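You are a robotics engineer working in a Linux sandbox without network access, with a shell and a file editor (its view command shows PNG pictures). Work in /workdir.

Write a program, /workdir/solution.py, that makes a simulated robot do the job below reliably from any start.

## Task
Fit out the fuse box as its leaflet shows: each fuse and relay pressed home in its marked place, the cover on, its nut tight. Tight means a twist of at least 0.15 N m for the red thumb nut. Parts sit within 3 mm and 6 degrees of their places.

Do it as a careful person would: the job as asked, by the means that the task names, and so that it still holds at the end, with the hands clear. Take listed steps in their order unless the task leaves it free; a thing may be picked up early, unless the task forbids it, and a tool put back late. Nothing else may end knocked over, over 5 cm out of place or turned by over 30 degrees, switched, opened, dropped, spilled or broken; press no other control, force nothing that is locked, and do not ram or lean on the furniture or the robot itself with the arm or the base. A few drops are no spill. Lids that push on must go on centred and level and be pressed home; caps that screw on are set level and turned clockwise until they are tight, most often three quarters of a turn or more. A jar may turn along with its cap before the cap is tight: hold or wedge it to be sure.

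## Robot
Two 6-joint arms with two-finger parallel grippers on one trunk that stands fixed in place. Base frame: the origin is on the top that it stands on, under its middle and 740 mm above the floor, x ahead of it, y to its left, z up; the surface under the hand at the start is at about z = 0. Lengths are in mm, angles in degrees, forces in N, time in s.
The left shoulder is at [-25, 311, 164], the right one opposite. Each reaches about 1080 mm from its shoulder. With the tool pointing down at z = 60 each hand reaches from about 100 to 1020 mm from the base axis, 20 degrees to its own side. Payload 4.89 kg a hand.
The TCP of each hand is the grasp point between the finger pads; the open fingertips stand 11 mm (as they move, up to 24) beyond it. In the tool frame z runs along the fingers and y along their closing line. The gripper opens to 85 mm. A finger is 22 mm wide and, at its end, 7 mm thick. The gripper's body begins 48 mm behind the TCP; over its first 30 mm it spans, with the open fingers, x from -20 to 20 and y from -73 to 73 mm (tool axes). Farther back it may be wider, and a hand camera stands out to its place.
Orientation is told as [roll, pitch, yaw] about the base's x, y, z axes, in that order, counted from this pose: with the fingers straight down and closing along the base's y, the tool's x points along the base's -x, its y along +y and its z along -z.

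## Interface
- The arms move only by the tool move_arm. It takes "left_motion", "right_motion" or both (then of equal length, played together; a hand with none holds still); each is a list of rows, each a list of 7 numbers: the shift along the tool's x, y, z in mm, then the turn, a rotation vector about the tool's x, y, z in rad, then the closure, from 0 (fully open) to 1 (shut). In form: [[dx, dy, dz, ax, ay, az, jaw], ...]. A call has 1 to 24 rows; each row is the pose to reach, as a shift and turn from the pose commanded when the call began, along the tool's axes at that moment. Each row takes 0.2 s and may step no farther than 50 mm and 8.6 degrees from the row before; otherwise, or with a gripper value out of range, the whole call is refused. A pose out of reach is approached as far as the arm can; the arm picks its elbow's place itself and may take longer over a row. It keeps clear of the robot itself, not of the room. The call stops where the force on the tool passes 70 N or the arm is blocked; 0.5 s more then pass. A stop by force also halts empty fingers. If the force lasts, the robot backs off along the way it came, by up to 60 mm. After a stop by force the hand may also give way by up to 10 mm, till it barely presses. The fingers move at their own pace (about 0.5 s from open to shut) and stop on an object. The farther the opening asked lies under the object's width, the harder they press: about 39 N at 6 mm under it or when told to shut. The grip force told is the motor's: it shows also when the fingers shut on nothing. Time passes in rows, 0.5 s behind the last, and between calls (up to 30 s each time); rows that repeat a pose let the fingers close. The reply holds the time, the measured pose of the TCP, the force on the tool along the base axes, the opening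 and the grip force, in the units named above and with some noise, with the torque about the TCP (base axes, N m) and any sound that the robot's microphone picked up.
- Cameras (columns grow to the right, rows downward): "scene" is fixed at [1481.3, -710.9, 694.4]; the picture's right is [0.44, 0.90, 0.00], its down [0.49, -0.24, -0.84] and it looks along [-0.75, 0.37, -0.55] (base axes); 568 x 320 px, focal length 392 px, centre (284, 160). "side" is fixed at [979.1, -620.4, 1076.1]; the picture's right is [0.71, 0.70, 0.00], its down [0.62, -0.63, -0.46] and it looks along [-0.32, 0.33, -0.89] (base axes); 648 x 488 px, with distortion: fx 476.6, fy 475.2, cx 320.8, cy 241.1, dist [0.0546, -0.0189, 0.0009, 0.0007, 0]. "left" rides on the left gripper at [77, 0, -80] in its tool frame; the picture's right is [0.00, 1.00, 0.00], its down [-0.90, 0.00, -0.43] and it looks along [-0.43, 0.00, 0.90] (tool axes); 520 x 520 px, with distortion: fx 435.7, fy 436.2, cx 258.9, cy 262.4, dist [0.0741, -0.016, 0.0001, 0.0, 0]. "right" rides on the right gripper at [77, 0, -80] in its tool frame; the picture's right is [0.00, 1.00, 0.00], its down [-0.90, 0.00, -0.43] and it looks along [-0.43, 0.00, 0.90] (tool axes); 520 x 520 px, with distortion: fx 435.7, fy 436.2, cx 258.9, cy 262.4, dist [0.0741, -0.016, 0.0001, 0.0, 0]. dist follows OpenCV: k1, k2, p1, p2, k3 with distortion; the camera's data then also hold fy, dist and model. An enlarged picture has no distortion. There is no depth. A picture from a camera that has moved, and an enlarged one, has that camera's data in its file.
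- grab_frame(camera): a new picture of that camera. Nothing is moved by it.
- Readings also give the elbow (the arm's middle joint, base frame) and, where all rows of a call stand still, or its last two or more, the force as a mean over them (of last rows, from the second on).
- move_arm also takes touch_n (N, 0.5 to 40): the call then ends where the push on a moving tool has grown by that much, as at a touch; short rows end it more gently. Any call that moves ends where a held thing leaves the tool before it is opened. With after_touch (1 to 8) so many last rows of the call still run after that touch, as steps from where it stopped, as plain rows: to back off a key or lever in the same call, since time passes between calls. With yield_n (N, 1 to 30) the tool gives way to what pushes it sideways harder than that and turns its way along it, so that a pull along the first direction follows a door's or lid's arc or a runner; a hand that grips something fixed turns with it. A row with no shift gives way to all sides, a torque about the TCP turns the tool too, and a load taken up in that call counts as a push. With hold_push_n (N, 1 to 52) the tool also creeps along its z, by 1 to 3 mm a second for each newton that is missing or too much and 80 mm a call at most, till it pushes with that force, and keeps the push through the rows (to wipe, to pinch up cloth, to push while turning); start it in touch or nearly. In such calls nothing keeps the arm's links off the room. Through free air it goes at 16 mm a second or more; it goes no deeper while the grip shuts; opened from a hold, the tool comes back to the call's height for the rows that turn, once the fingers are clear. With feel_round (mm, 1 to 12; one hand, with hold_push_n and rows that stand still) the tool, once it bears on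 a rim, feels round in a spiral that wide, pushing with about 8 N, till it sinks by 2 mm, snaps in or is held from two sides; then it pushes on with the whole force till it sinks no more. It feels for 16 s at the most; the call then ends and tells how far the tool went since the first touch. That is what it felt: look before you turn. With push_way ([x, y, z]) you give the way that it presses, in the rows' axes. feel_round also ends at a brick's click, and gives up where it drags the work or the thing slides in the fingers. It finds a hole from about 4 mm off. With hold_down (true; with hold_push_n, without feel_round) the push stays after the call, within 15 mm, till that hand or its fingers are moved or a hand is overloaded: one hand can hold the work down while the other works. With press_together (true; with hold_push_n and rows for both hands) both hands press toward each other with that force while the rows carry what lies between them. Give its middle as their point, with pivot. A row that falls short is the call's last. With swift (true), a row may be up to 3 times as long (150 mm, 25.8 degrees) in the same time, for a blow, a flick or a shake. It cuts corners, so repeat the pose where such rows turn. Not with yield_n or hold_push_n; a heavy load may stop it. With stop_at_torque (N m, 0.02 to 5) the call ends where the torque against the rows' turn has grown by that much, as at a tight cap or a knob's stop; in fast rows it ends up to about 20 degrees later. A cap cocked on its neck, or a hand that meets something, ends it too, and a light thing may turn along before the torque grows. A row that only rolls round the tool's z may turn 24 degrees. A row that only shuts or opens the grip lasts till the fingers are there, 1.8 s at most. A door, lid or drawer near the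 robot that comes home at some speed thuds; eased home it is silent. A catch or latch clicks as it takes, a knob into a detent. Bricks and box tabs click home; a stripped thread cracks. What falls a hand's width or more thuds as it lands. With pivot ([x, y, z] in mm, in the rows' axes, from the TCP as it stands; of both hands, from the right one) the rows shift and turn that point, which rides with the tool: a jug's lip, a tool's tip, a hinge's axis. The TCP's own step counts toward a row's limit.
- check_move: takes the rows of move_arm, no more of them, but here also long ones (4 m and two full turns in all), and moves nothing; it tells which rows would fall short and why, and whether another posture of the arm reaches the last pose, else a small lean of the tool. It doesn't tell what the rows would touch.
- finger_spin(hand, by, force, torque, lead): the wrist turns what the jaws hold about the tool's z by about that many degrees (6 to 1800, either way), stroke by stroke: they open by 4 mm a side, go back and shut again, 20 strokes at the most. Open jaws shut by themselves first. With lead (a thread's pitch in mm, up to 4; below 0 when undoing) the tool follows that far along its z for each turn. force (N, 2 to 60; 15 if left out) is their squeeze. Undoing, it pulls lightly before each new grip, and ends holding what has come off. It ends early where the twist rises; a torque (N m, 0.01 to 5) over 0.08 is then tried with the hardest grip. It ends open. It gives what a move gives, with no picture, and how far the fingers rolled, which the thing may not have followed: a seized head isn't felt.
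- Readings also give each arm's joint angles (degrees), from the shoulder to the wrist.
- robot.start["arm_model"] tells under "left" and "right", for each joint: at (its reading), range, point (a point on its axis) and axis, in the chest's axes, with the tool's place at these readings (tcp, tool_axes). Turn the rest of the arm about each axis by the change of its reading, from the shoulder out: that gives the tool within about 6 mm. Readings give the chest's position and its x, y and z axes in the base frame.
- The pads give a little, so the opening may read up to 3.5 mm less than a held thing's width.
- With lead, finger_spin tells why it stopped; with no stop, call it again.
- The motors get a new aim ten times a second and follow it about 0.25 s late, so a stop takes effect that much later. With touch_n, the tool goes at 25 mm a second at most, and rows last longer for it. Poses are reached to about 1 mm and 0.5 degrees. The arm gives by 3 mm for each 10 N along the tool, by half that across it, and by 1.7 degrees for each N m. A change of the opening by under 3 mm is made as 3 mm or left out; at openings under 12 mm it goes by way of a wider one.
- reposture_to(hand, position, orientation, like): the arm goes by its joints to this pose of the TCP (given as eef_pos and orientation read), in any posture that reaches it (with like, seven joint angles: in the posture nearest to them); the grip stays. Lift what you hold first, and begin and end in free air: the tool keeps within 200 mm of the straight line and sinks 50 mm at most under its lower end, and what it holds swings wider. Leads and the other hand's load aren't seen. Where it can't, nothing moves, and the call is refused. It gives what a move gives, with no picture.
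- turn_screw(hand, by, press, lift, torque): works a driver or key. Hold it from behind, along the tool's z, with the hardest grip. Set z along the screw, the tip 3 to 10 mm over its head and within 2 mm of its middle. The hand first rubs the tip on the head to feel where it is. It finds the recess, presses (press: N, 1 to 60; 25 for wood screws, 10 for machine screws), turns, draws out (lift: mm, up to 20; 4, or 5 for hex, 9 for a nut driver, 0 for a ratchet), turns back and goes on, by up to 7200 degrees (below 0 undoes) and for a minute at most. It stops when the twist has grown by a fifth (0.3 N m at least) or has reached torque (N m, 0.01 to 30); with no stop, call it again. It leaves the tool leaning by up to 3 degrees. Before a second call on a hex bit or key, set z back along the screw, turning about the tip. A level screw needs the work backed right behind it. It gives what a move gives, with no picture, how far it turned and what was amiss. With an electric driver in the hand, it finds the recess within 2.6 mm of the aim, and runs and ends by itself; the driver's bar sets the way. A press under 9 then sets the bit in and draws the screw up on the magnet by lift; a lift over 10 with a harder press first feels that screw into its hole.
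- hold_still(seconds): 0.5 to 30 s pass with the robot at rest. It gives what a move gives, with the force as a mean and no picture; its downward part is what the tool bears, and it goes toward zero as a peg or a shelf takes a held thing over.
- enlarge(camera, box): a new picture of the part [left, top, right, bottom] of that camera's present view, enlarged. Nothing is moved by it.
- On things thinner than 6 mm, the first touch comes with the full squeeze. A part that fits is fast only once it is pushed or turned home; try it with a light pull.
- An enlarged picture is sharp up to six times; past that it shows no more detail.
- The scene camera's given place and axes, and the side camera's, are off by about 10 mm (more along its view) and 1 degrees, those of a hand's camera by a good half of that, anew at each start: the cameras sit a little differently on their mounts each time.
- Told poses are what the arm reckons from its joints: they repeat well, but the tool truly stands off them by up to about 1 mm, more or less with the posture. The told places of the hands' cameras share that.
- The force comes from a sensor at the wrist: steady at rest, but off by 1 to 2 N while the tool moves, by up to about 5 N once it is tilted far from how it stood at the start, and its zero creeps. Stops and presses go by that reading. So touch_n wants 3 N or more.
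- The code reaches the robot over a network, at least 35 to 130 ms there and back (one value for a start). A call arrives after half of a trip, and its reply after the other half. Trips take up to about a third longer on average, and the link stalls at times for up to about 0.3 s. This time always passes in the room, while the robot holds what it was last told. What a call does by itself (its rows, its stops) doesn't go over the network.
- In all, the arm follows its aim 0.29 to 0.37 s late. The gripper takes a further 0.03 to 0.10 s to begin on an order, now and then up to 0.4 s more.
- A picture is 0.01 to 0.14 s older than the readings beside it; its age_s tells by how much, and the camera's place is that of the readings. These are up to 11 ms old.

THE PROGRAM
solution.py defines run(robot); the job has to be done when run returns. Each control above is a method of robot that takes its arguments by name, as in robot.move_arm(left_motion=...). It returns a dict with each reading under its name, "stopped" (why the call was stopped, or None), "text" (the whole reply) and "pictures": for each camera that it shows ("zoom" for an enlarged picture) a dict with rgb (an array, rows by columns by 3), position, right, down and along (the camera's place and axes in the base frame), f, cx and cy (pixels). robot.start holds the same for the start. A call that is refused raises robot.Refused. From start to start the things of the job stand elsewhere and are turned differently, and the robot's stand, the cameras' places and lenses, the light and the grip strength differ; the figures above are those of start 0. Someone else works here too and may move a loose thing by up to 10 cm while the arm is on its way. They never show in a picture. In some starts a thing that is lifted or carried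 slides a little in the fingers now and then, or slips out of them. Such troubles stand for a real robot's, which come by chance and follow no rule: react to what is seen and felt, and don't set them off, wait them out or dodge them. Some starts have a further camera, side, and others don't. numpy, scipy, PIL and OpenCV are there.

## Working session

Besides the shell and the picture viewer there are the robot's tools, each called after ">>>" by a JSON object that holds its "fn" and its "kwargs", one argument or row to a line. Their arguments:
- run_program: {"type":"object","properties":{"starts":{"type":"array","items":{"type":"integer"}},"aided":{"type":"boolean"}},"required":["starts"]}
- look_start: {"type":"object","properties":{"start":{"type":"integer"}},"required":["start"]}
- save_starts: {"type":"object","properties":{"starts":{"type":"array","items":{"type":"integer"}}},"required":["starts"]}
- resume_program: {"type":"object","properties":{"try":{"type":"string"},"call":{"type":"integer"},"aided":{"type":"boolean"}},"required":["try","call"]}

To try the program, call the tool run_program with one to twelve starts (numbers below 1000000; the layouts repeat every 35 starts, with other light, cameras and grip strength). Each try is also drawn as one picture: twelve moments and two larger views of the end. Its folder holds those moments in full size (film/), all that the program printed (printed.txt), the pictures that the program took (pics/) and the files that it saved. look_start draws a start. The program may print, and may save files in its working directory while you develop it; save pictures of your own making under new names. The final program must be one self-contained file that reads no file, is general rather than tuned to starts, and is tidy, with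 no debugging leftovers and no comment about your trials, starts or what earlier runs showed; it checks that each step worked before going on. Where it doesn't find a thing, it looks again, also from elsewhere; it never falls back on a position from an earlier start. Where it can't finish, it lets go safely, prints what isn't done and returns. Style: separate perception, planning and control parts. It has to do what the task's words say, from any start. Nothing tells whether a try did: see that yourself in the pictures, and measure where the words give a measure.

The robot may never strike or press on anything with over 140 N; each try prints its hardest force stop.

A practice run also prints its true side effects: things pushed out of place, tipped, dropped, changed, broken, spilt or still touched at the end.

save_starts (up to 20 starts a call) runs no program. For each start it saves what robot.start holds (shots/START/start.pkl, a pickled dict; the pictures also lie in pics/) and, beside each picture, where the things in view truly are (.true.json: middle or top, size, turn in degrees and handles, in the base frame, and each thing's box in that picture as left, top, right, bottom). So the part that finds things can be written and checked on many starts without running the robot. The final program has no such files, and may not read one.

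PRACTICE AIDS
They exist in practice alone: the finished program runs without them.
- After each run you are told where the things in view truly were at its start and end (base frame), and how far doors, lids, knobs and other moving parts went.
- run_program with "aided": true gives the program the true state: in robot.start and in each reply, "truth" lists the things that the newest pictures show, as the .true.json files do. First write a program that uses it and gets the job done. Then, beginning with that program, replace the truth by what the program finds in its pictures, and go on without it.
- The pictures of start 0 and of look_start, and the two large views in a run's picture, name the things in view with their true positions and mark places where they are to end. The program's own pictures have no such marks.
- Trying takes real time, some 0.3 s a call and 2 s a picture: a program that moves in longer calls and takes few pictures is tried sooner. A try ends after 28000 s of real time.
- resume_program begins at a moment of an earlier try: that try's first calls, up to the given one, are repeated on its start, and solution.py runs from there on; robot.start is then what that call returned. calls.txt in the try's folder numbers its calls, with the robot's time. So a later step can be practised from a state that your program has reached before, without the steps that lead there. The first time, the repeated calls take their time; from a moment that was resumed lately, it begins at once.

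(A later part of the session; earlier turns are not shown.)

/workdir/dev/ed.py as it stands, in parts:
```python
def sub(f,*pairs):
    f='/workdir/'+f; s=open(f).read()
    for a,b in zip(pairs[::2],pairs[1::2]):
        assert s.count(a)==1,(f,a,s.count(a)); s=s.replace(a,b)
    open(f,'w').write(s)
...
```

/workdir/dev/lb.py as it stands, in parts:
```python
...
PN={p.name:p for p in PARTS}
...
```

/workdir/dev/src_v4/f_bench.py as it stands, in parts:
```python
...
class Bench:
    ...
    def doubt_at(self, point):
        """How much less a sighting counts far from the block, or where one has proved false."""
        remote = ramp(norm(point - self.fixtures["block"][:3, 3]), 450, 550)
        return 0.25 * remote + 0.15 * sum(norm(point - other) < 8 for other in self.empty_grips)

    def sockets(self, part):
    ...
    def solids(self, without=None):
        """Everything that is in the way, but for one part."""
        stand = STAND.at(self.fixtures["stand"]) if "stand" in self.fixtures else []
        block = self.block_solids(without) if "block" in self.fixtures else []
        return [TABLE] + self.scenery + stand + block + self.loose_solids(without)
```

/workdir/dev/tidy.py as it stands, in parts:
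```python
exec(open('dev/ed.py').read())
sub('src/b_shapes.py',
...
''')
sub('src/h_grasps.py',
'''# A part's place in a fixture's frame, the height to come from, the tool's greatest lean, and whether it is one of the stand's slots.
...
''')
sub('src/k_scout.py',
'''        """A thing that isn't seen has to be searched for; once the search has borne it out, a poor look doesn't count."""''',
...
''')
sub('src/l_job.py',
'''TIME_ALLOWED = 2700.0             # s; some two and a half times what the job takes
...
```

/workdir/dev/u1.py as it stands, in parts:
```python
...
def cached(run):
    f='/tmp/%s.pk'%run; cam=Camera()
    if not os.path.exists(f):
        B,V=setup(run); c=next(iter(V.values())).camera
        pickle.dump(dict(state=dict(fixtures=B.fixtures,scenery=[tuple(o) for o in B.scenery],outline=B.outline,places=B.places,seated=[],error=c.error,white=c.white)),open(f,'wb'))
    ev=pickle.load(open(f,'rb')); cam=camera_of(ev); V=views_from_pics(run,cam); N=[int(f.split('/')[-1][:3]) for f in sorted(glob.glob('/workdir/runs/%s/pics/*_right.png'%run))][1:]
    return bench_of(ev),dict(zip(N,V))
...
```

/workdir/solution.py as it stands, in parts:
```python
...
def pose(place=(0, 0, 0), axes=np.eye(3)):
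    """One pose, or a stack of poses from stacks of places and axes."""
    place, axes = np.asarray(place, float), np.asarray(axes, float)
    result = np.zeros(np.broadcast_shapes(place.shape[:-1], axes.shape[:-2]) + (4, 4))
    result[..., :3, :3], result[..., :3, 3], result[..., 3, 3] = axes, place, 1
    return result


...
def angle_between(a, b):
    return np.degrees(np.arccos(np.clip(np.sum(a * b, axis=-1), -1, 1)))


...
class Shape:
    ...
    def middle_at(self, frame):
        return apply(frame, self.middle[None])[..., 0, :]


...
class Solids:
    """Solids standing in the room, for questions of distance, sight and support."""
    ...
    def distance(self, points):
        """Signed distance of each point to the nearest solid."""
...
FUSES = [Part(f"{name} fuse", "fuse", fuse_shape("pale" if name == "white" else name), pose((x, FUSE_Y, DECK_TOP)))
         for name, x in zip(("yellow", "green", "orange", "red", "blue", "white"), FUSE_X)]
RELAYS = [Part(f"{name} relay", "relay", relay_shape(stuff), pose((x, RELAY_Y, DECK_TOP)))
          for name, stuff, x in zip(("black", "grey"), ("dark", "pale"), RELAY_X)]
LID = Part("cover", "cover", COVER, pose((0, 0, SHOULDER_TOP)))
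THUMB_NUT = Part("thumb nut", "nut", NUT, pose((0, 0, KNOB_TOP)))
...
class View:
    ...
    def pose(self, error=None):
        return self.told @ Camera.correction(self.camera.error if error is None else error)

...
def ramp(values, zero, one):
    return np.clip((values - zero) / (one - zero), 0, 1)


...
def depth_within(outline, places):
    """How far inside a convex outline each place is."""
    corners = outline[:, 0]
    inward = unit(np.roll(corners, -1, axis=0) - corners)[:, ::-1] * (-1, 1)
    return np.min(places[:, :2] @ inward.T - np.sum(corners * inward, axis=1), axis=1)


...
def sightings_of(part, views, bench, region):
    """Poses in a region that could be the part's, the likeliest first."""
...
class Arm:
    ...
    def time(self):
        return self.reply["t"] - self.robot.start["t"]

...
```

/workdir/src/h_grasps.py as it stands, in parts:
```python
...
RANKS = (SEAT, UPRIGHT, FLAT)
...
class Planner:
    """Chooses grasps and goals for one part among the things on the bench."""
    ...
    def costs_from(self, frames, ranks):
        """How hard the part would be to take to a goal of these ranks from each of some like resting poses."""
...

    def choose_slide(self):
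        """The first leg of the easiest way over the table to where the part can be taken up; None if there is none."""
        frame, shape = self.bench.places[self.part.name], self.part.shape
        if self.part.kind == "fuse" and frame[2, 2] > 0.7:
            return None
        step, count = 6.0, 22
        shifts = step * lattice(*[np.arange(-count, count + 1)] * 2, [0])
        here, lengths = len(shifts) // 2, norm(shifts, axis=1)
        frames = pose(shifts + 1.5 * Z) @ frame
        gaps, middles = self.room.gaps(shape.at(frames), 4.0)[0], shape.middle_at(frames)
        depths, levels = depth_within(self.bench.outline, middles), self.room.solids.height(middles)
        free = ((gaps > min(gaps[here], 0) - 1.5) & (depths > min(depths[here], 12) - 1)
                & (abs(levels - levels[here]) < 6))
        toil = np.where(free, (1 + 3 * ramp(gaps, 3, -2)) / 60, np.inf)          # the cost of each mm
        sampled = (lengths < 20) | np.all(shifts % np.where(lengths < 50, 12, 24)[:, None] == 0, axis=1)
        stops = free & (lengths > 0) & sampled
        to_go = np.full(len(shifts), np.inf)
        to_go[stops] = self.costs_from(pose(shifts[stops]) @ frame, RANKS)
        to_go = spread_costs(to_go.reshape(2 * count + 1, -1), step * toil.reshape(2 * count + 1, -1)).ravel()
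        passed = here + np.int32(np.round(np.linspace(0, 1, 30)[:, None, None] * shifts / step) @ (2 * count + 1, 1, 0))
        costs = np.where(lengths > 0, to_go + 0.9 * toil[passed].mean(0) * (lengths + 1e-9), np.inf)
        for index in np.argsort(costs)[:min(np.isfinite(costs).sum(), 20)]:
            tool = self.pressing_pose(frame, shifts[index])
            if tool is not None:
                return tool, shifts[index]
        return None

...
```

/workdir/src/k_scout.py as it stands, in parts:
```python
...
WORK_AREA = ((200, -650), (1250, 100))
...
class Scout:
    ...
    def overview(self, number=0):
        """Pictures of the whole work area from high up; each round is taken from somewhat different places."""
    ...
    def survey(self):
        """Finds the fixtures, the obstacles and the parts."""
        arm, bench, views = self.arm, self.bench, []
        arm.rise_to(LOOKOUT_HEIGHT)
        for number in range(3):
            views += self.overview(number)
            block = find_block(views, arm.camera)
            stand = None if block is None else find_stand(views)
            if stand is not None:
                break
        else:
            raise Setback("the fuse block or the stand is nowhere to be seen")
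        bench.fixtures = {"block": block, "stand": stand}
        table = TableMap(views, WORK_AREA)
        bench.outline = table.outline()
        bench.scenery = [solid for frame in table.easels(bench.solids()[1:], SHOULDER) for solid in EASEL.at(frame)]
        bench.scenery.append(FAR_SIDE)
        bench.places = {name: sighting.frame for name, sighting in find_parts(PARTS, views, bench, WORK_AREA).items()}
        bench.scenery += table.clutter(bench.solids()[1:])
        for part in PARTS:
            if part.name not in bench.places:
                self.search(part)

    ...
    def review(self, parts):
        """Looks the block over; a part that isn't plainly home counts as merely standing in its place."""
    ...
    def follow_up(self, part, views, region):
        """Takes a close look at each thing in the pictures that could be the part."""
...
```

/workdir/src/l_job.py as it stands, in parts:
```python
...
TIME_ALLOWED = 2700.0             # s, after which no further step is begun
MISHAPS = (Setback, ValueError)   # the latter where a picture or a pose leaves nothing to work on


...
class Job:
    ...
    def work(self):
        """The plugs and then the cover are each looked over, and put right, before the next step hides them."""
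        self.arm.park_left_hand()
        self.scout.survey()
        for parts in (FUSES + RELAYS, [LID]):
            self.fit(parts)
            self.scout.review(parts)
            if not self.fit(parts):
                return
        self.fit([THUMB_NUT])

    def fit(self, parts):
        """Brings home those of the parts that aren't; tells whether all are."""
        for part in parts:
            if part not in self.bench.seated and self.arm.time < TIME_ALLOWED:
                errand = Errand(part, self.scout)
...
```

View /workdir/v/032_start125.png

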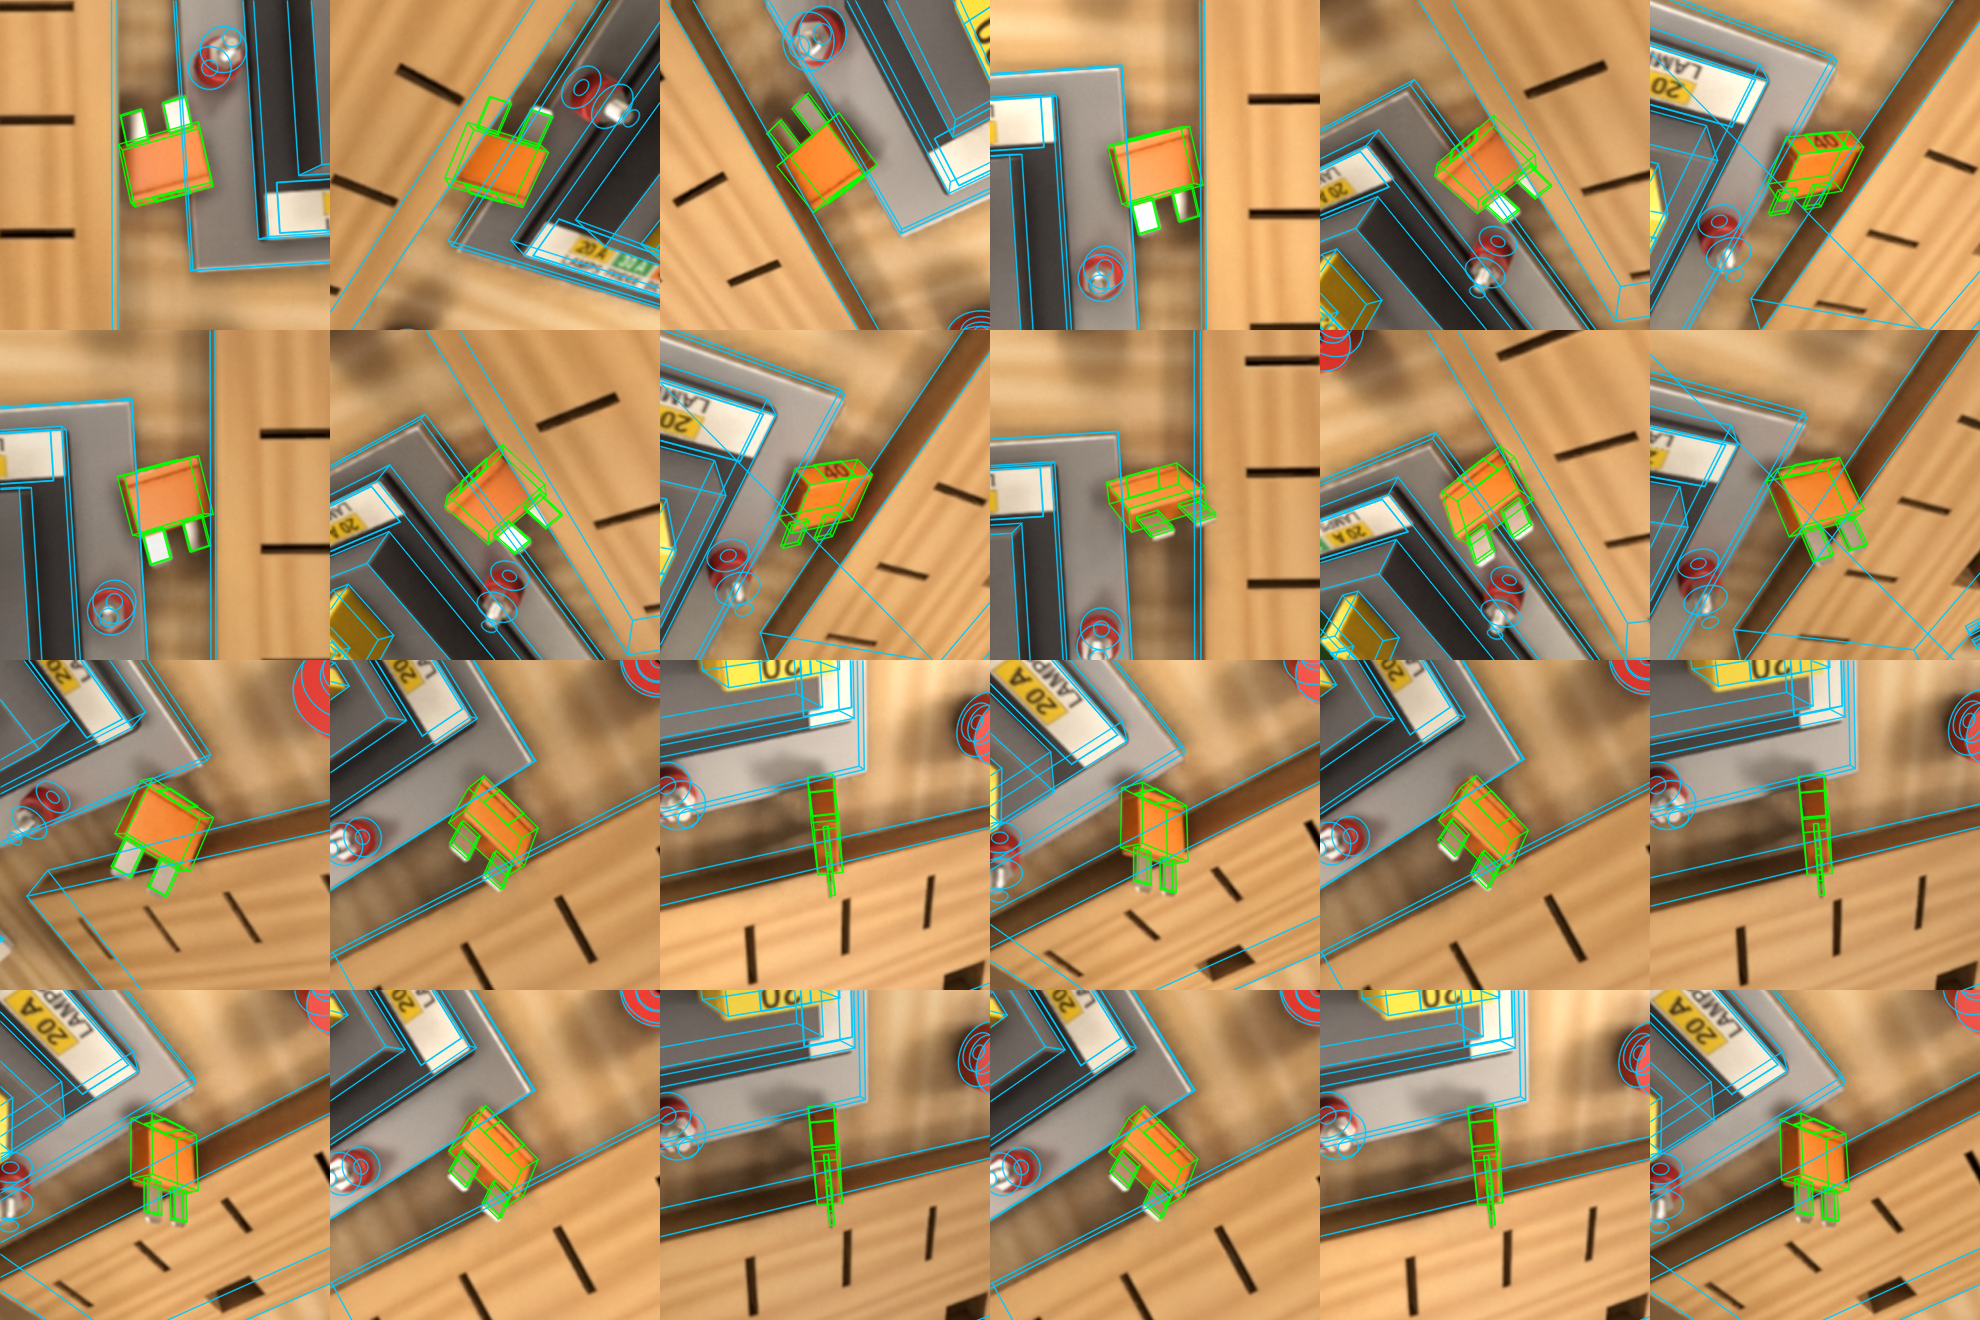

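View /workdir/v/032_start122.png

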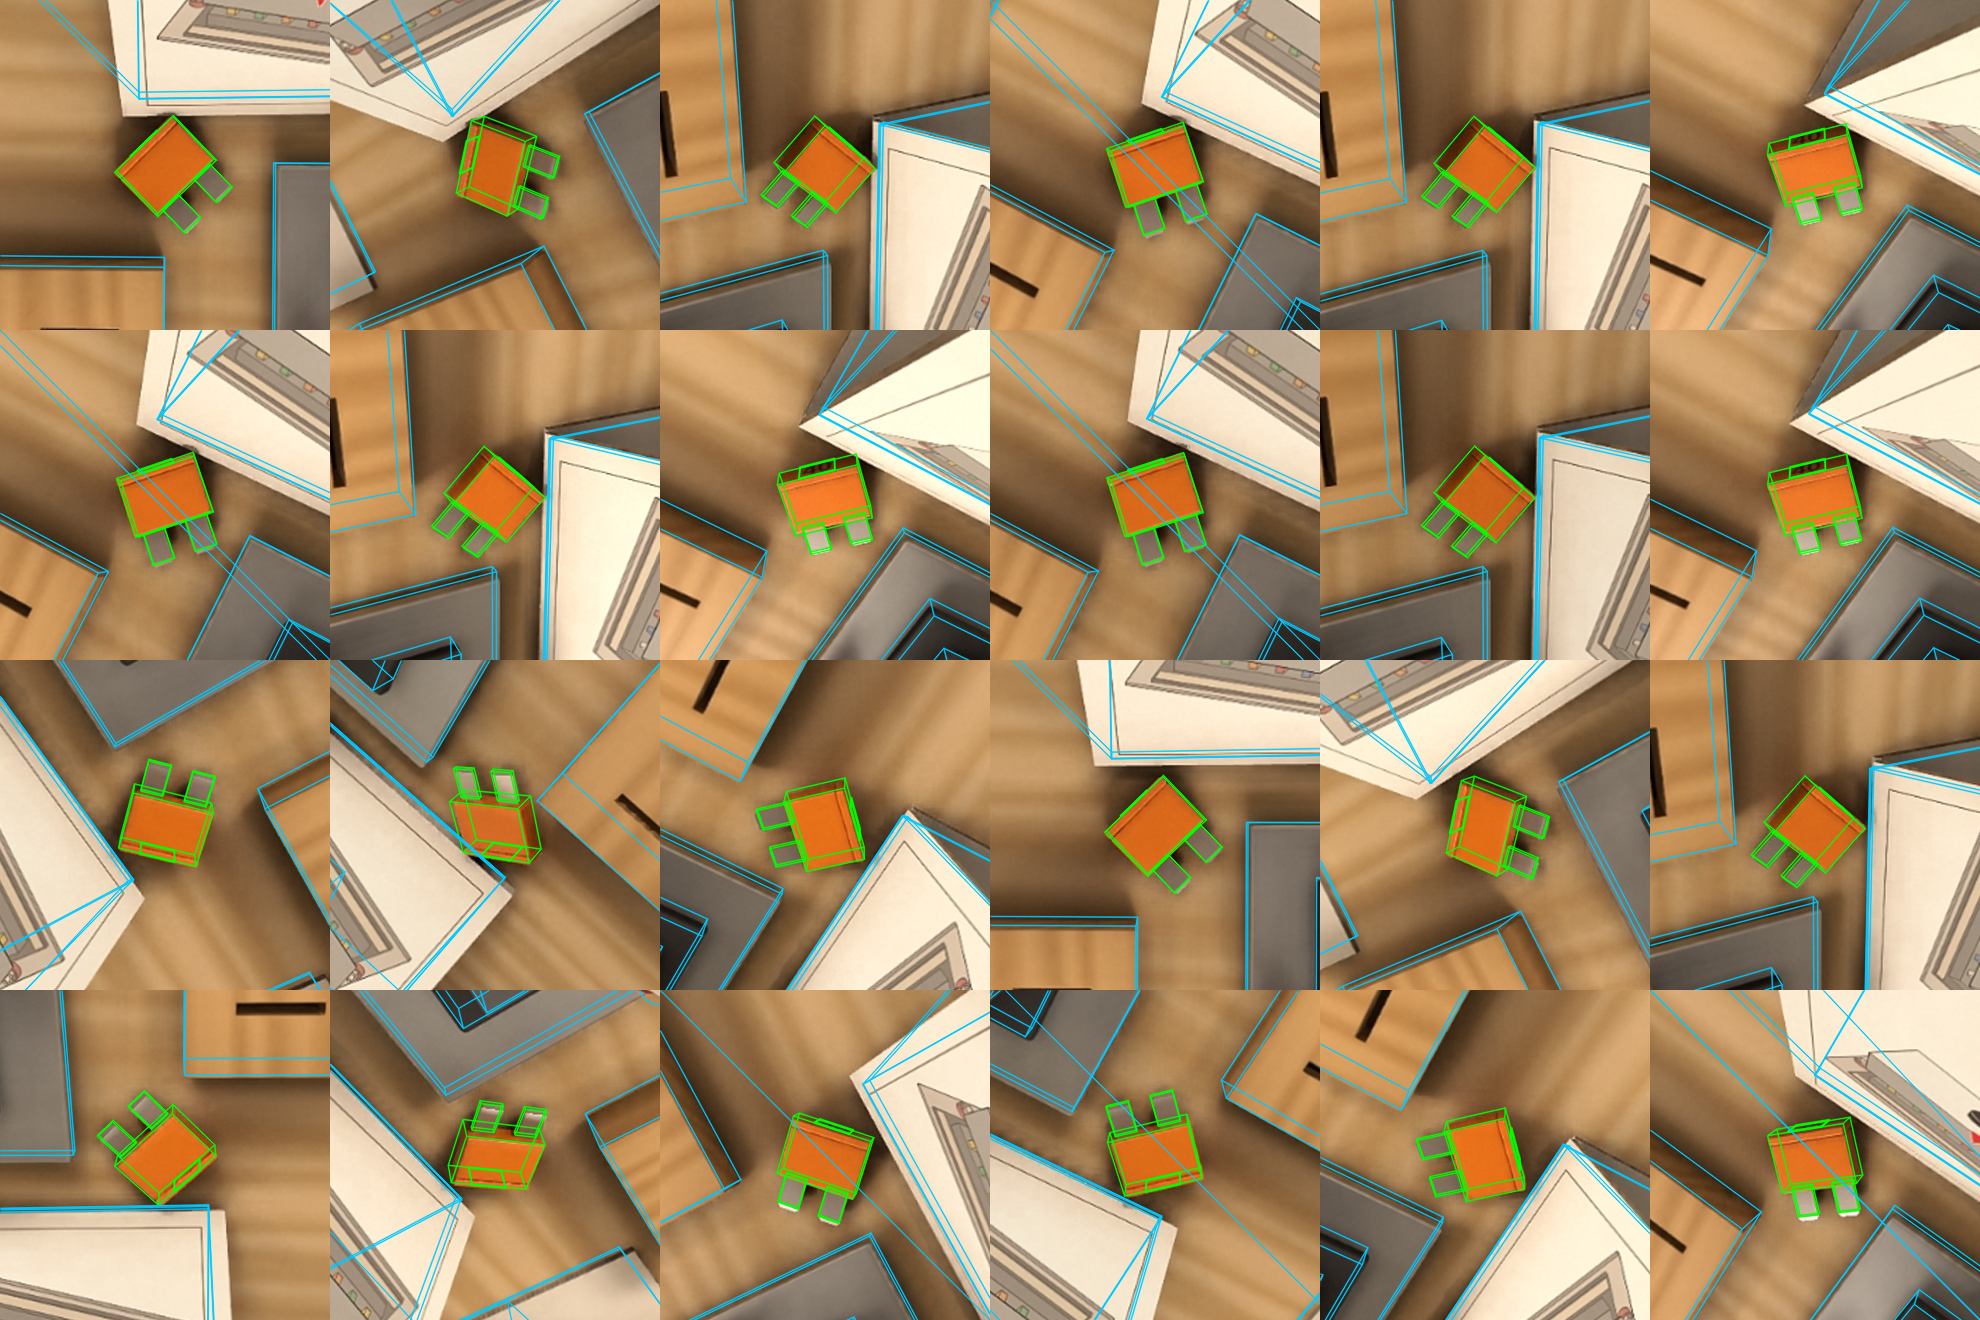

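```bash
cd /workdir && cp solution.py dev/final_v2.py && rm -rf dev/src_v5 && cp -r src dev/src_v5 && python3 - <<'P'
exec(open('dev/ed.py').read())
sub('src/f_bench.py',
'''        return 0.25 * remote + 0.15 * sum(norm(point - other) < 8 for other in self.empty_grips)
''','''        return 0.25 * remote + 0.15 * min(sum(norm(point - other) < 8 for other in self.empty_grips), 3)
''')
sub('src/k_scout.py',
'''            views += self.overview(number)
            if views and self.follow_up(part, views, WORK_AREA):
''','''            views += self.overview(number)
            if number == 2:           # with nothing better found, what was doubted gets another chance
                self.bench.empty_grips.clear()
            if views and self.follow_up(part, views, WORK_AREA):
''')
sub('src/h_grasps.py',
'''    def choose_slide(self):
''','''    def costs_of_leaving(self, frames):
        """How bad each of some like resting poses is to leave the part in. Where no grasp is known, as for a part
        that is wedged aslant, any open place will do. Places where grips have failed cost more."""
        bench, middles = self.bench, self.part.shape.middle_at(frames)
        room = np.minimum(Solids(bench.solids(self.part)[1:]).distance(middles), depth_within(bench.outline, middles))
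        costs = np.minimum(self.costs_from(frames, RANKS), 40 + 10 * ramp(room, 45, 10))
        return costs + sum(ramp(norm(middles - point, axis=1), 30, 5) for point in bench.empty_grips)

    def choose_slide(self):
''',
'''        to_go = np.full(len(shifts), np.inf)
        to_go[stops] = self.costs_from(pose(shifts[stops]) @ frame, RANKS)
''','''        if not stops.any():
            return None
        to_go = np.full(len(shifts), np.inf)
        to_go[stops] = self.costs_of_leaving(pose(shifts[stops]) @ frame)
''')
sub('src/l_job.py',
'''MISHAPS = (Setback, ValueError)   # the latter where a picture or a pose leaves nothing to work on
''','''MISHAPS = (Setback, ValueError, IndexError)       # the last two where a picture or a pose leaves nothing to work on
''',
'''        for parts in (FUSES + RELAYS, [LID]):
            self.fit(parts)
            self.scout.review(parts)
            if not self.fit(parts):
                return
        self.fit([THUMB_NUT])

    def fit(self, parts):
        """Brings home those of the parts that aren't; tells whether all are."""
        for part in parts:
''','''        for steps in ([FUSES[:3], FUSES[3:], RELAYS], [[LID]]):
            for step in steps:
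                self.fit(step)
            parts = sum(steps, [])
            self.scout.review(parts)
            if not self.fit(parts):
                return
        self.fit([THUMB_NUT])

    def fit(self, parts):
        """Brings home those of the parts that aren't, with a second go at each; tells whether all are."""
        for part in 2 * parts:
''')
P
grep -n -A32 "def work" src/l_job.py; cat > dev/u2.py <<'P'
__name__='x'
exec(open('/workdir/dev/u1.py').read())
run=sys.argv[1]; B,V=cached(run); p=PN['orange fuse']
for n in ('yellow fuse','green fuse'): B.places.pop(n); B.seated.append(PN[n])
B.places.pop(p.name,None); pt=np.array(eval(sys.argv[2]),float)
for a in sys.argv[3:]:
    vs=[V[int(n)] for n in a.split(',')]; B.empty_grips=[]
    R=sightings_of(p,vs,B,(pt-60,pt+60)); B.places[p.name]=R[0].frame; c=p.shape.middle_at(R[0].frame); out=[]
    for k in (0,2,4):
        B.empty_grips=[c]*k; t=time.time(); sl=Planner(B,p).choose_slide(); out.append(sl and (sl[1][:2],round(angle_between(sl[0][:3,2],-Z))))
    print(a,c,out,'%.1fs'%(time.time()-t)); B.places.pop(p.name)
P
(python3 dev/u2.py 032_start125 "(720,-270)" 141,143,145 175,177,179 190,192,195 201,203,205 208,210,212 280,282,285 > /tmp/a.txt 2>&1 & python3 dev/u2.py 032_start122 "(712,-170)" 129,131,133 157,159,161 256,258,260 > /tmp/b.txt 2>&1; wait); cat /tmp/a.txt /tmp/b.txt
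```

```text
248:    def work(self):
249-        """The plugs and then the cover are each looked over, and put right, before the next step hides them."""
250-        self.arm.park_left_hand()
251-        self.scout.survey()
252-        for steps in ([FUSES[:3], FUSES[3:], RELAYS], [[LID]]):
253-            for step in steps:
254-                self.fit(step)
255-            parts = sum(steps, [])
256-            self.scout.review(parts)
257-            if not self.fit(parts):
258-                return
259-        self.fit([THUMB_NUT])
260-
261-    def fit(self, parts):
262-        """Brings home those of the parts that aren't, with a second go at each; tells whether all are."""
263-        for part in 2 * parts:
264-            if part not in self.bench.seated and self.arm.time < TIME_ALLOWED:
265-                errand = Errand(part, self.scout)
266-                errand.run()
267-                self.troubles[part.name] = errand.trouble
268-        return all(part in self.bench.seated for part in parts)
269-
270-    def withdraw(self):
271-        if not self.scout.go(tool_pose((650, -420, LOOKOUT_HEIGHT), (0, 0, 0))):
272-            self.arm.rise_to(LOOKOUT_HEIGHT)
273-
274-
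275-def run(robot):
276-    Job(robot).run()
141,143,145 [ 719.9  -268.65   10.5 ] [(array([ 12., -36.]), 0), (array([ 12., -36.]), 0), (array([ 12., -36.]), 0)] 2.5s
175,177,179 [ 718.83 -270.4     8.99] [(array([ 18., -48.]), 0), (array([ 18., -48.]), 0), (array([ 18., -48.]), 0)] 2.2s
190,192,195 [ 717.64 -283.42   15.43] [(array([ 72., -72.]), 0), (array([ 72., -72.]), 0), (array([ 72., -72.]), 0)] 1.0s
201,203,205 [ 717.15 -284.19   15.56] [(array([ 96., -72.]), 0), (array([ 96., -72.]), 0), (array([ 96., -72.]), 0)] 1.0s
208,210,212 [ 716.45 -284.26   14.58] [(array([ 96., -72.]), 0), (array([ 96., -72.]), 0), (array([ 96., -72.]), 0)] 1.0s
280,282,285 [ 716.87 -284.2    14.54] [(array([ 96., -72.]), 0), (array([ 96., -72.]), 0), (array([ 96., -72.]), 0)] 1.0s
129,131,133 [ 701.81 -157.83    4.69] [(array([6., 0.]), 15), (array([18.,  0.]), 15), (array([-36.,   0.]), 15)] 2.9s
157,159,161 [ 708.27 -157.69    4.69] [(array([12.,  0.]), 15), (array([-36.,   0.]), 15), (array([-36.,   0.]), 15)] 2.7s
256,258,260 [ 708.13 -156.95    4.69] [(array([6., 0.]), 15), (array([-36.,   0.]), 15), (array([-36.,   0.]), 15)] 2.7s
```

```bash
cd /workdir && cat build.sh && wc -l src/*.py && cat src/l_job.py && diff -r src dev/src_v5
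```

```text
#!/bin/bash
# joins src/*.py into one file: build.sh [out]
cd /workdir; python3 - "$@" <<'P'
import glob,sys
out=sys.argv[1] if len(sys.argv)>1 else 'dev/sol.py'
open(out,'w').write('\n\n'.join(open(f).read().strip('\n')+'\n' for f in sorted(glob.glob('src/*.py'))))
P
    90 src/a_geometry.py
   220 src/b_shapes.py
   150 src/c_camera.py
   200 src/d_fitting.py
   352 src/e_finding.py
    43 src/f_bench.py
   180 src/g_routes.py
   260 src/h_grasps.py
   154 src/i_control.py
   130 src/j_handling.py
   167 src/k_scout.py
   276 src/l_job.py
  2222 total
# ======================================================================
# The job
# ======================================================================

STEPS_A_PART = 36
TIME_ALLOWED = 2700.0             # s, after which no further step is begun
MISHAPS = (Setback, ValueError, IndexError)       # the last two where a picture or a pose leaves nothing to work on


class Errand:
    """Brings one part home, in as many steps as it takes."""

    def __init__(self, part, scout):
        self.part, self.scout, self.arm, self.bench = part, scout, scout.arm, scout.bench
        self.last_seen = None         # the point round which to look once the part has been lost sight of
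        self.picked_at = None         # the tool's pose when it last took the part up
        self.clear_height = 0.0       # from which the hand last came down
        self.missed_grasps, self.missed_goals = [], []
        self.turned = 0.0             # how far the nut has been run down
        self.trouble = "it is nowhere to be seen"

    @property
    def place(self):
        return self.bench.places.get(self.part.name)

    def run(self):
        """Takes step after step until the part is home or has to be given up; ends with the hand empty and raised."""
        for _ in range(STEPS_A_PART):
            if not self.attempt(self.step) or self.part in self.bench.seated or self.arm.time > TIME_ALLOWED:
                break
        for action in (self.put_back, self.put_down):
            if self.arm.hold:
                self.attempt(action)
        self.attempt(self.back_off)
        if self.place is None and self.last_seen is not None and self.part not in self.bench.seated:
            self.attempt(lambda: self.scout.inspect(self.part, self.last_seen))      # so that it is kept clear of

    def attempt(self, action):
        """Runs one action; tells whether it is worth going on. After a setback the part is looked for anew."""
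        try:
            return action() is not False
        except MISHAPS as setback:
            self.trouble = str(setback)
            self.lose_sight(self.arm.tool[:3, 3] if isinstance(setback, Slip) else None)
            return True

    def lose_sight(self, point=None):
        if self.place is not None:
            self.last_seen = self.part.shape.middle_at(self.bench.places.pop(self.part.name))
        if point is not None:
            self.last_seen = point

    def back_off(self):
        """Frees the fingers of anything that they shouldn't hold, and takes the hand back up."""
        arm = self.arm
        if not arm.hold and arm.opening == 0 and arm.gap > 1:
            arm.let_go()
        height, self.clear_height = self.clear_height, 0.0
        arm.rise_to(height)

    def step(self):
        """Does what is next; gives False if the part can't be found."""
        arm, bench, part = self.arm, self.bench, self.part
        self.back_off()
        if bench.doubted and not (arm.hold and part is LID):
            self.scout.locate(min(bench.doubted))
        elif arm.hold:
            self.deliver()
        elif self.place is None:
            return self.scout.search(part, self.last_seen)
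        elif not self.is_in_seat():
            self.fetch()
        elif part is THUMB_NUT:
            self.tighten()
        else:
            self.press_in()

    def is_in_seat(self):
        """Whether the part stands in its own place on the block, where it only needs driving home."""
        offset = inv(self.bench.fixtures["block"] @ self.part.seat) @ self.place
        return self.part is not LID and norm(offset[:2, 3]) < 5.5 and offset[2, 3] < 8.5 and offset[2, 2] > 0.97

    def hover(self, tool):
        if not self.scout.go(tool):
            raise Setback("the hand can't get there")
        self.clear_height = tool[2, 3]

    def note_home(self):
        self.bench.places.pop(self.part.name, None)
        self.bench.seated.append(self.part)

    # ---- taking the part up

    def fetch(self):
        """Takes the part up. One that can't be gripped where it is, or keeps being missed, is slid aside instead."""
        planner = Planner(self.bench, self.part)
        hold = planner.choose_grasp(self.arm.aim, RANKS, self.missed_grasps)
        slide = planner.choose_slide() if hold is None or len(self.missed_grasps) % 3 == 2 else None
        if slide:
            self.missed_grasps.append(slide[0])
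            return self.slide(*slide)
        self.take(hold)
        self.picked_at, self.missed_goals, self.turned = self.arm.tool, [], 0.0
        self.lose_sight()
        lift_off(self.arm)
        self.missed_grasps = []

    def take(self, hold):
        """Goes over the part, has a last look at it and grips it."""
        if hold is None:
            raise Setback("there is no room to grip it")
        self.missed_grasps.append(self.place @ hold.tool)
        self.arm.opening = hold.width + PLAY
        self.hover(raised(self.place @ hold.tool, PICK_HOVER))
        if not self.scout.confirm(self.part):
            self.missed_grasps.pop()
            raise Setback("it isn't where it was")
        if not Planner(self.bench, self.part).can_grasp(hold):
            raise Setback("there is no room to grip it")
        self.bench.empty_grips.append(self.part.shape.middle_at(self.place))      # until it is gripped
        close_on(self.arm, hold, self.place)
        self.bench.empty_grips.pop()

    def slide(self, tool, shift):
        """Slides a part that can't be gripped where it is into the open."""
        before = self.part.shape.middle_at(self.place)
        self.arm.opening = 0
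        self.hover(raised(tool, PICK_HOVER))
        if not self.scout.confirm(self.part):
            raise Setback("it isn't where it was")
        slide_over(self.arm, pose(self.part.shape.middle_at(self.place) - before) @ tool, shift)
        self.lose_sight(before + shift)

    # ---- putting it down

    def deliver(self):
        """Takes the part to the best goal that hasn't failed too often."""
        arm, bench, part = self.arm, self.bench, self.part
        planner, tries = Planner(bench, part), 1 if part is LID else 2
        goal = planner.choose_goal(arm.aim, arm.hold, [rank for rank in RANKS if self.missed_goals.count(rank) < tries])
        if goal is None:
            return self.put_back()
        self.hover(planner.hover_over(goal, arm.hold))
        bench.doubted.add(goal.fixture)           # until the part is down
        if self.scout.check(goal.fixture):
            self.missed_goals.append(goal.rank)
            place = bench.fixtures[goal.fixture] @ goal.place
            self.seat(place) if goal.rank == SEAT else self.park(place, goal)
            bench.doubted.discard(goal.fixture)

    def park(self, place, goal):
        """Leaves the part on the stand, to be taken again in a better way."""
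        arm = self.arm
        if goal.in_slot:
            sagging = -place[:3, :3] @ (self.picked_at @ inv(arm.hold.tool))[2, :3]
            stand_up(arm, place @ arm.hold.tool, place[:3, 1], sagging)
        else:
            set_down(arm, place @ arm.hold.tool)
        arm.let_go()
        self.bench.places[self.part.name] = place
        self.bench.stopovers[self.part.name].append(place[:3, 3])

    def put_back(self):
        """Lets the part down where it was taken from, whichever way it sits in the fingers by now."""
        self.scout.go(raised(self.picked_at, PICK_HOVER))
        self.put_down()

    def put_down(self):
        """Lets the part down gently on whatever is under the hand."""
        arm = self.arm
        self.clear_height = arm.tool[2, 3]
        arm.lower(arm.tool[2, 3], careful=0)
        arm.let_go()
        self.lose_sight(arm.tool[:3, 3])

    # ---- driving it home

    def seat(self, place):
        """Puts the part in its place. A nut, or a plug that didn't snap, is driven home in the next step."""
        arm, part = self.arm, self.part
        target, home = place @ arm.hold.tool, part is LID
        if part is THUMB_NUT:
            set_nut(arm, target)
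            place = pose((arm.tool - target)[:3, 3] * (1, 1, 0)) @ place
        elif part is LID:
            close_cover(arm, target)
        else:
            home = self.plug(target)
        arm.let_go()
        self.bench.places[part.name] = place
        if home:
            self.note_home()

    def plug(self, target):
        """A relay looks the same after a quarter turn but its blades don't, so one that won't go in is next turned."""
        arm = self.arm
        try:
            return plug_in(arm, target)
        except Setback:
            if arm.hold and self.part.kind == "relay":
                arm.hold = arm.hold._replace(tool=flat_pose(0, 0, 90) @ arm.hold.tool)
            raise

    def press_in(self):
        tool = Planner(self.bench, self.part).pressing_pose(self.bench.fixtures["block"] @ self.part.seat, 0 * Z)
        if tool is None:
            raise Setback("there is no room to press it")
        self.arm.opening = 0
        self.hover(raised(tool, PICK_HOVER))
        press_home(self.arm, tool)
        self.note_home()

    def tighten(self):
        """Runs the nut down until it is tight. One that binds before it can have reached the cover is backed off."""
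        arm, tool = self.arm, Planner(self.bench, self.part).spinning_pose()
        arm.opening = NUT_WIDTH + PLAY + 3
        self.hover(raised(tool, PICK_HOVER / 2))
        turned, amiss = run_down(arm, tool)
        self.turned += turned
        if amiss:
            raise Setback(amiss)
        if self.turned < 360 * (NUT_TURNS - 2):
            self.turned += arm.spin(-self.turned - 120, 2 * NUT_TORQUE)[0]
            arm.let_go()
            raise Setback("it binds on the thread")
        self.note_home()


class Job:
    """The leaflet's steps, in their order."""

    def __init__(self, robot):
        self.arm, self.bench = Arm(robot), Bench()
        self.scout = Scout(self.arm, self.bench)
        self.troubles = {}            # what last stood in the way, by the part's name

    def run(self):
        """Does as much as can be done, takes the hand clear, and says what is left."""
        for stage in (self.work, self.withdraw):
            try:
                stage()
            except MISHAPS as setback:
                print(f"Broken off: {setback}.")
        for part in PARTS:
            if part not in self.bench.seated:
                print(f"Not done: the {part.name} ({self.troubles.get(part.name, 'its turn never came')}).")

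    def work(self):
        """The plugs and then the cover are each looked over, and put right, before the next step hides them."""
        self.arm.park_left_hand()
        self.scout.survey()
        for steps in ([FUSES[:3], FUSES[3:], RELAYS], [[LID]]):
            for step in steps:
                self.fit(step)
            parts = sum(steps, [])
            self.scout.review(parts)
            if not self.fit(parts):
                return
        self.fit([THUMB_NUT])

    def fit(self, parts):
        """Brings home those of the parts that aren't, with a second go at each; tells whether all are."""
        for part in 2 * parts:
            if part not in self.bench.seated and self.arm.time < TIME_ALLOWED:
                errand = Errand(part, self.scout)
                errand.run()
                self.troubles[part.name] = errand.trouble
        return all(part in self.bench.seated for part in parts)

    def withdraw(self):
        if not self.scout.go(tool_pose((650, -420, LOOKOUT_HEIGHT), (0, 0, 0))):
            self.arm.rise_to(LOOKOUT_HEIGHT)


def run(robot):
    Job(robot).run()
diff -r src/f_bench.py dev/src_v5/f_bench.py
22c22
<         return 0.25 * remote + 0.15 * min(sum(norm(point - other) < 8 for other in self.empty_grips), 3)
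---
>         return 0.25 * remote + 0.15 * sum(norm(point - other) < 8 for other in self.empty_grips)
diff -r src/h_grasps.py dev/src_v5/h_grasps.py
204,211d203
<     def costs_of_leaving(self, frames):
<         """How bad each of some like resting poses is to leave the part in. Where no grasp is known, as for a part
<         that is wedged aslant, any open place will do. Places where grips have failed cost more."""
<         bench, middles = self.bench, self.part.shape.middle_at(frames)
<         room = np.minimum(Solids(bench.solids(self.part)[1:]).distance(middles), depth_within(bench.outline, middles))
<         costs = np.minimum(self.costs_from(frames, RANKS), 40 + 10 * ramp(room, 45, 10))
<         return costs + sum(ramp(norm(middles - point, axis=1), 30, 5) for point in bench.empty_grips)
< 
228,229d219
<         if not stops.any():
<             return None
231c221
<         to_go[stops] = self.costs_of_leaving(pose(shifts[stops]) @ frame)
---
>         to_go[stops] = self.costs_from(pose(shifts[stops]) @ frame, RANKS)
diff -r src/k_scout.py dev/src_v5/k_scout.py
141,142d140
<             if number == 2:           # with nothing better found, what was doubted gets another chance
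<                 self.bench.empty_grips.clear()
diff -r src/l_job.py dev/src_v5/l_job.py
7c7
< MISHAPS = (Setback, ValueError, IndexError)       # the last two where a picture or a pose leaves nothing to work on
---
> MISHAPS = (Setback, ValueError)   # the latter where a picture or a pose leaves nothing to work on
252,255c252,253
<         for steps in ([FUSES[:3], FUSES[3:], RELAYS], [[LID]]):
<             for step in steps:
<                 self.fit(step)
<             parts = sum(steps, [])
---
>         for parts in (FUSES + RELAYS, [LID]):
>             self.fit(parts)
262,263c260,261
<         """Brings home those of the parts that aren't, with a second go at each; tells whether all are."""
<         for part in 2 * parts:
---
>         """Brings home those of the parts that aren't; tells whether all are."""
>         for part in parts:
```

```bash
cd /workdir && sed -n 185,260p src/h_grasps.py && ./build.sh solution.py && python3 -c "import solution; print('ok')" && awk 'length>120' solution.py | head; wc -l solution.py; python3 -m pyflakes solution.py 2>&1 | head
```

```text
                    return options[index][0]
        return None

    def costs_from(self, frames, ranks):
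        """How hard the part would be to take to a goal of these ranks from each of some like resting poses."""
        tools, widths, qualities = grasps(self.part, frames[0])
        sample = np.argsort(-qualities)[::len(tools) // 1500 + 1]
        holds, widths, qualities = inv(frames[0]) @ tools[sample], widths[sample], qualities[sample]
        onward = np.full(len(holds), np.inf)
        for rank in ranks:
            for goal, cost in self.options(rank):
                onward = np.minimum(onward, self.costs_of_goal(goal, holds, widths) + cost + rank - qualities)
        usable = np.argsort(onward)[:np.isfinite(onward).sum()]
        sample = usable[::len(usable) // 150 + 1]
        trials = (frames[:, None] @ holds[sample]).reshape(-1, 4, 4)
        costs = self.costs_at(trials, np.tile(widths[sample], len(frames)), PICK_HOVER)
        costs = costs.reshape(len(frames), len(sample))
        return np.sort(np.c_[costs + onward[sample], np.full((len(frames), 4), np.inf)], axis=1)[:, 3]

    def costs_of_leaving(self, frames):
        """How bad each of some like resting poses is to leave the part in. Where no grasp is known, as for a part
        that is wedged aslant, any open place will do. Places where grips have failed cost more."""
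        bench, middles = self.bench, self.part.shape.middle_at(frames)
        room = np.minimum(Solids(bench.solids(self.part)[1:]).distance(middles), depth_within(bench.outline, middles))
        costs = np.minimum(self.costs_from(frames, RANKS), 40 + 10 * ramp(room, 45, 10))
        return costs + sum(ramp(norm(middles - point, axis=1), 30, 5) for point in bench.empty_grips)

    def choose_slide(self):
        """The first leg of the easiest way over the table to where the part can be taken up; None if there is none."""
        frame, shape = self.bench.places[self.part.name], self.part.shape
        if self.part.kind == "fuse" and frame[2, 2] > 0.7:
            return None
        step, count = 6.0, 22
        shifts = step * lattice(*[np.arange(-count, count + 1)] * 2, [0])
        here, lengths = len(shifts) // 2, norm(shifts, axis=1)
        frames = pose(shifts + 1.5 * Z) @ frame
        gaps, middles = self.room.gaps(shape.at(frames), 4.0)[0], shape.middle_at(frames)
        depths, levels = depth_within(self.bench.outline, middles), self.room.solids.height(middles)
        free = ((gaps > min(gaps[here], 0) - 1.5) & (depths > min(depths[here], 12) - 1)
                & (abs(levels - levels[here]) < 6))
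        toil = np.where(free, (1 + 3 * ramp(gaps, 3, -2)) / 60, np.inf)          # the cost of each mm
        sampled = (lengths < 20) | np.all(shifts % np.where(lengths < 50, 12, 24)[:, None] == 0, axis=1)
        stops = free & (lengths > 0) & sampled
        if not stops.any():
            return None
        to_go = np.full(len(shifts), np.inf)
        to_go[stops] = self.costs_of_leaving(pose(shifts[stops]) @ frame)
        to_go = spread_costs(to_go.reshape(2 * count + 1, -1), step * toil.reshape(2 * count + 1, -1)).ravel()
        passed = here + np.int32(np.round(np.linspace(0, 1, 30)[:, None, None] * shifts / step) @ (2 * count + 1, 1, 0))
        costs = np.where(lengths > 0, to_go + 0.9 * toil[passed].mean(0) * (lengths + 1e-9), np.inf)
        for index in np.argsort(costs)[:min(np.isfinite(costs).sum(), 20)]:
            tool = self.pressing_pose(frame, shifts[index])
            if tool is not None:
                return tool, shifts[index]
        return None

    def spinning_pose(self):
        """The tool's pose for running the nut down: upright over it, the fingertips well clear of the cover's knob."""
        place = (*self.bench.places[self.part.name][:2, 3], KNOB_TOP + 7 + fingertip(NUT_WIDTH))
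        swing = Posture(tool_pose(place, (0, 0, 0))[None]).angles[:, :1]
        return pose(place, Posture.tool_axes(np.c_[swing, 0, 0, 45])[0])

    def pressing_pose(self, frame, shift):
        """The tool's pose with its shut fingertips on top of the part, such that it can move by `shift`."""
        body = self.part.shape.at(frame)[0]
        top = body.frame[:3, 3] + Z * min(body.half / np.maximum(abs(body.frame[2, :3]), 1e-6))
        angles = lattice(np.arange(-45, 31, 15), np.arange(-30, 46, 15), np.arange(-180, 180, 30))
        axes = Rotation.from_euler("YXZ", angles, degrees=True).as_matrix() @ DOWNWARD
        corners = lattice([-PAD_WIDTH / 2, PAD_WIDTH / 2], [-7, 7], [fingertip(0)]) @ axes.swapaxes(1, 2)
        lowest = corners[..., 2:] < corners[..., 2:].min(1, keepdims=True) + 0.1
        tools = pose(top - (corners * lowest).sum(1) / lowest.sum(1), axes)
        costs = angle_between(axes[:, :, 2], -Z) / 20
        for offset in (0 * shift, shift / 2, shift, PICK_HOVER * Z, shift + PICK_HOVER * Z):
            least, crowding = self.room.clearance(pose(offset) @ tools, 0.0)
            costs += np.where(least > 2, crowding, np.inf)
        return tools[costs.argmin()] if np.isfinite(costs.min()) else None
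ok
2244 solution.py
python3.13: No module named pyflakes
```

```bash
cd /workdir && cp solution.py dev/final_v3.py && rm -rf dev/src_v6 && cp -r src dev/src_v6
```

```text
(no output)
```

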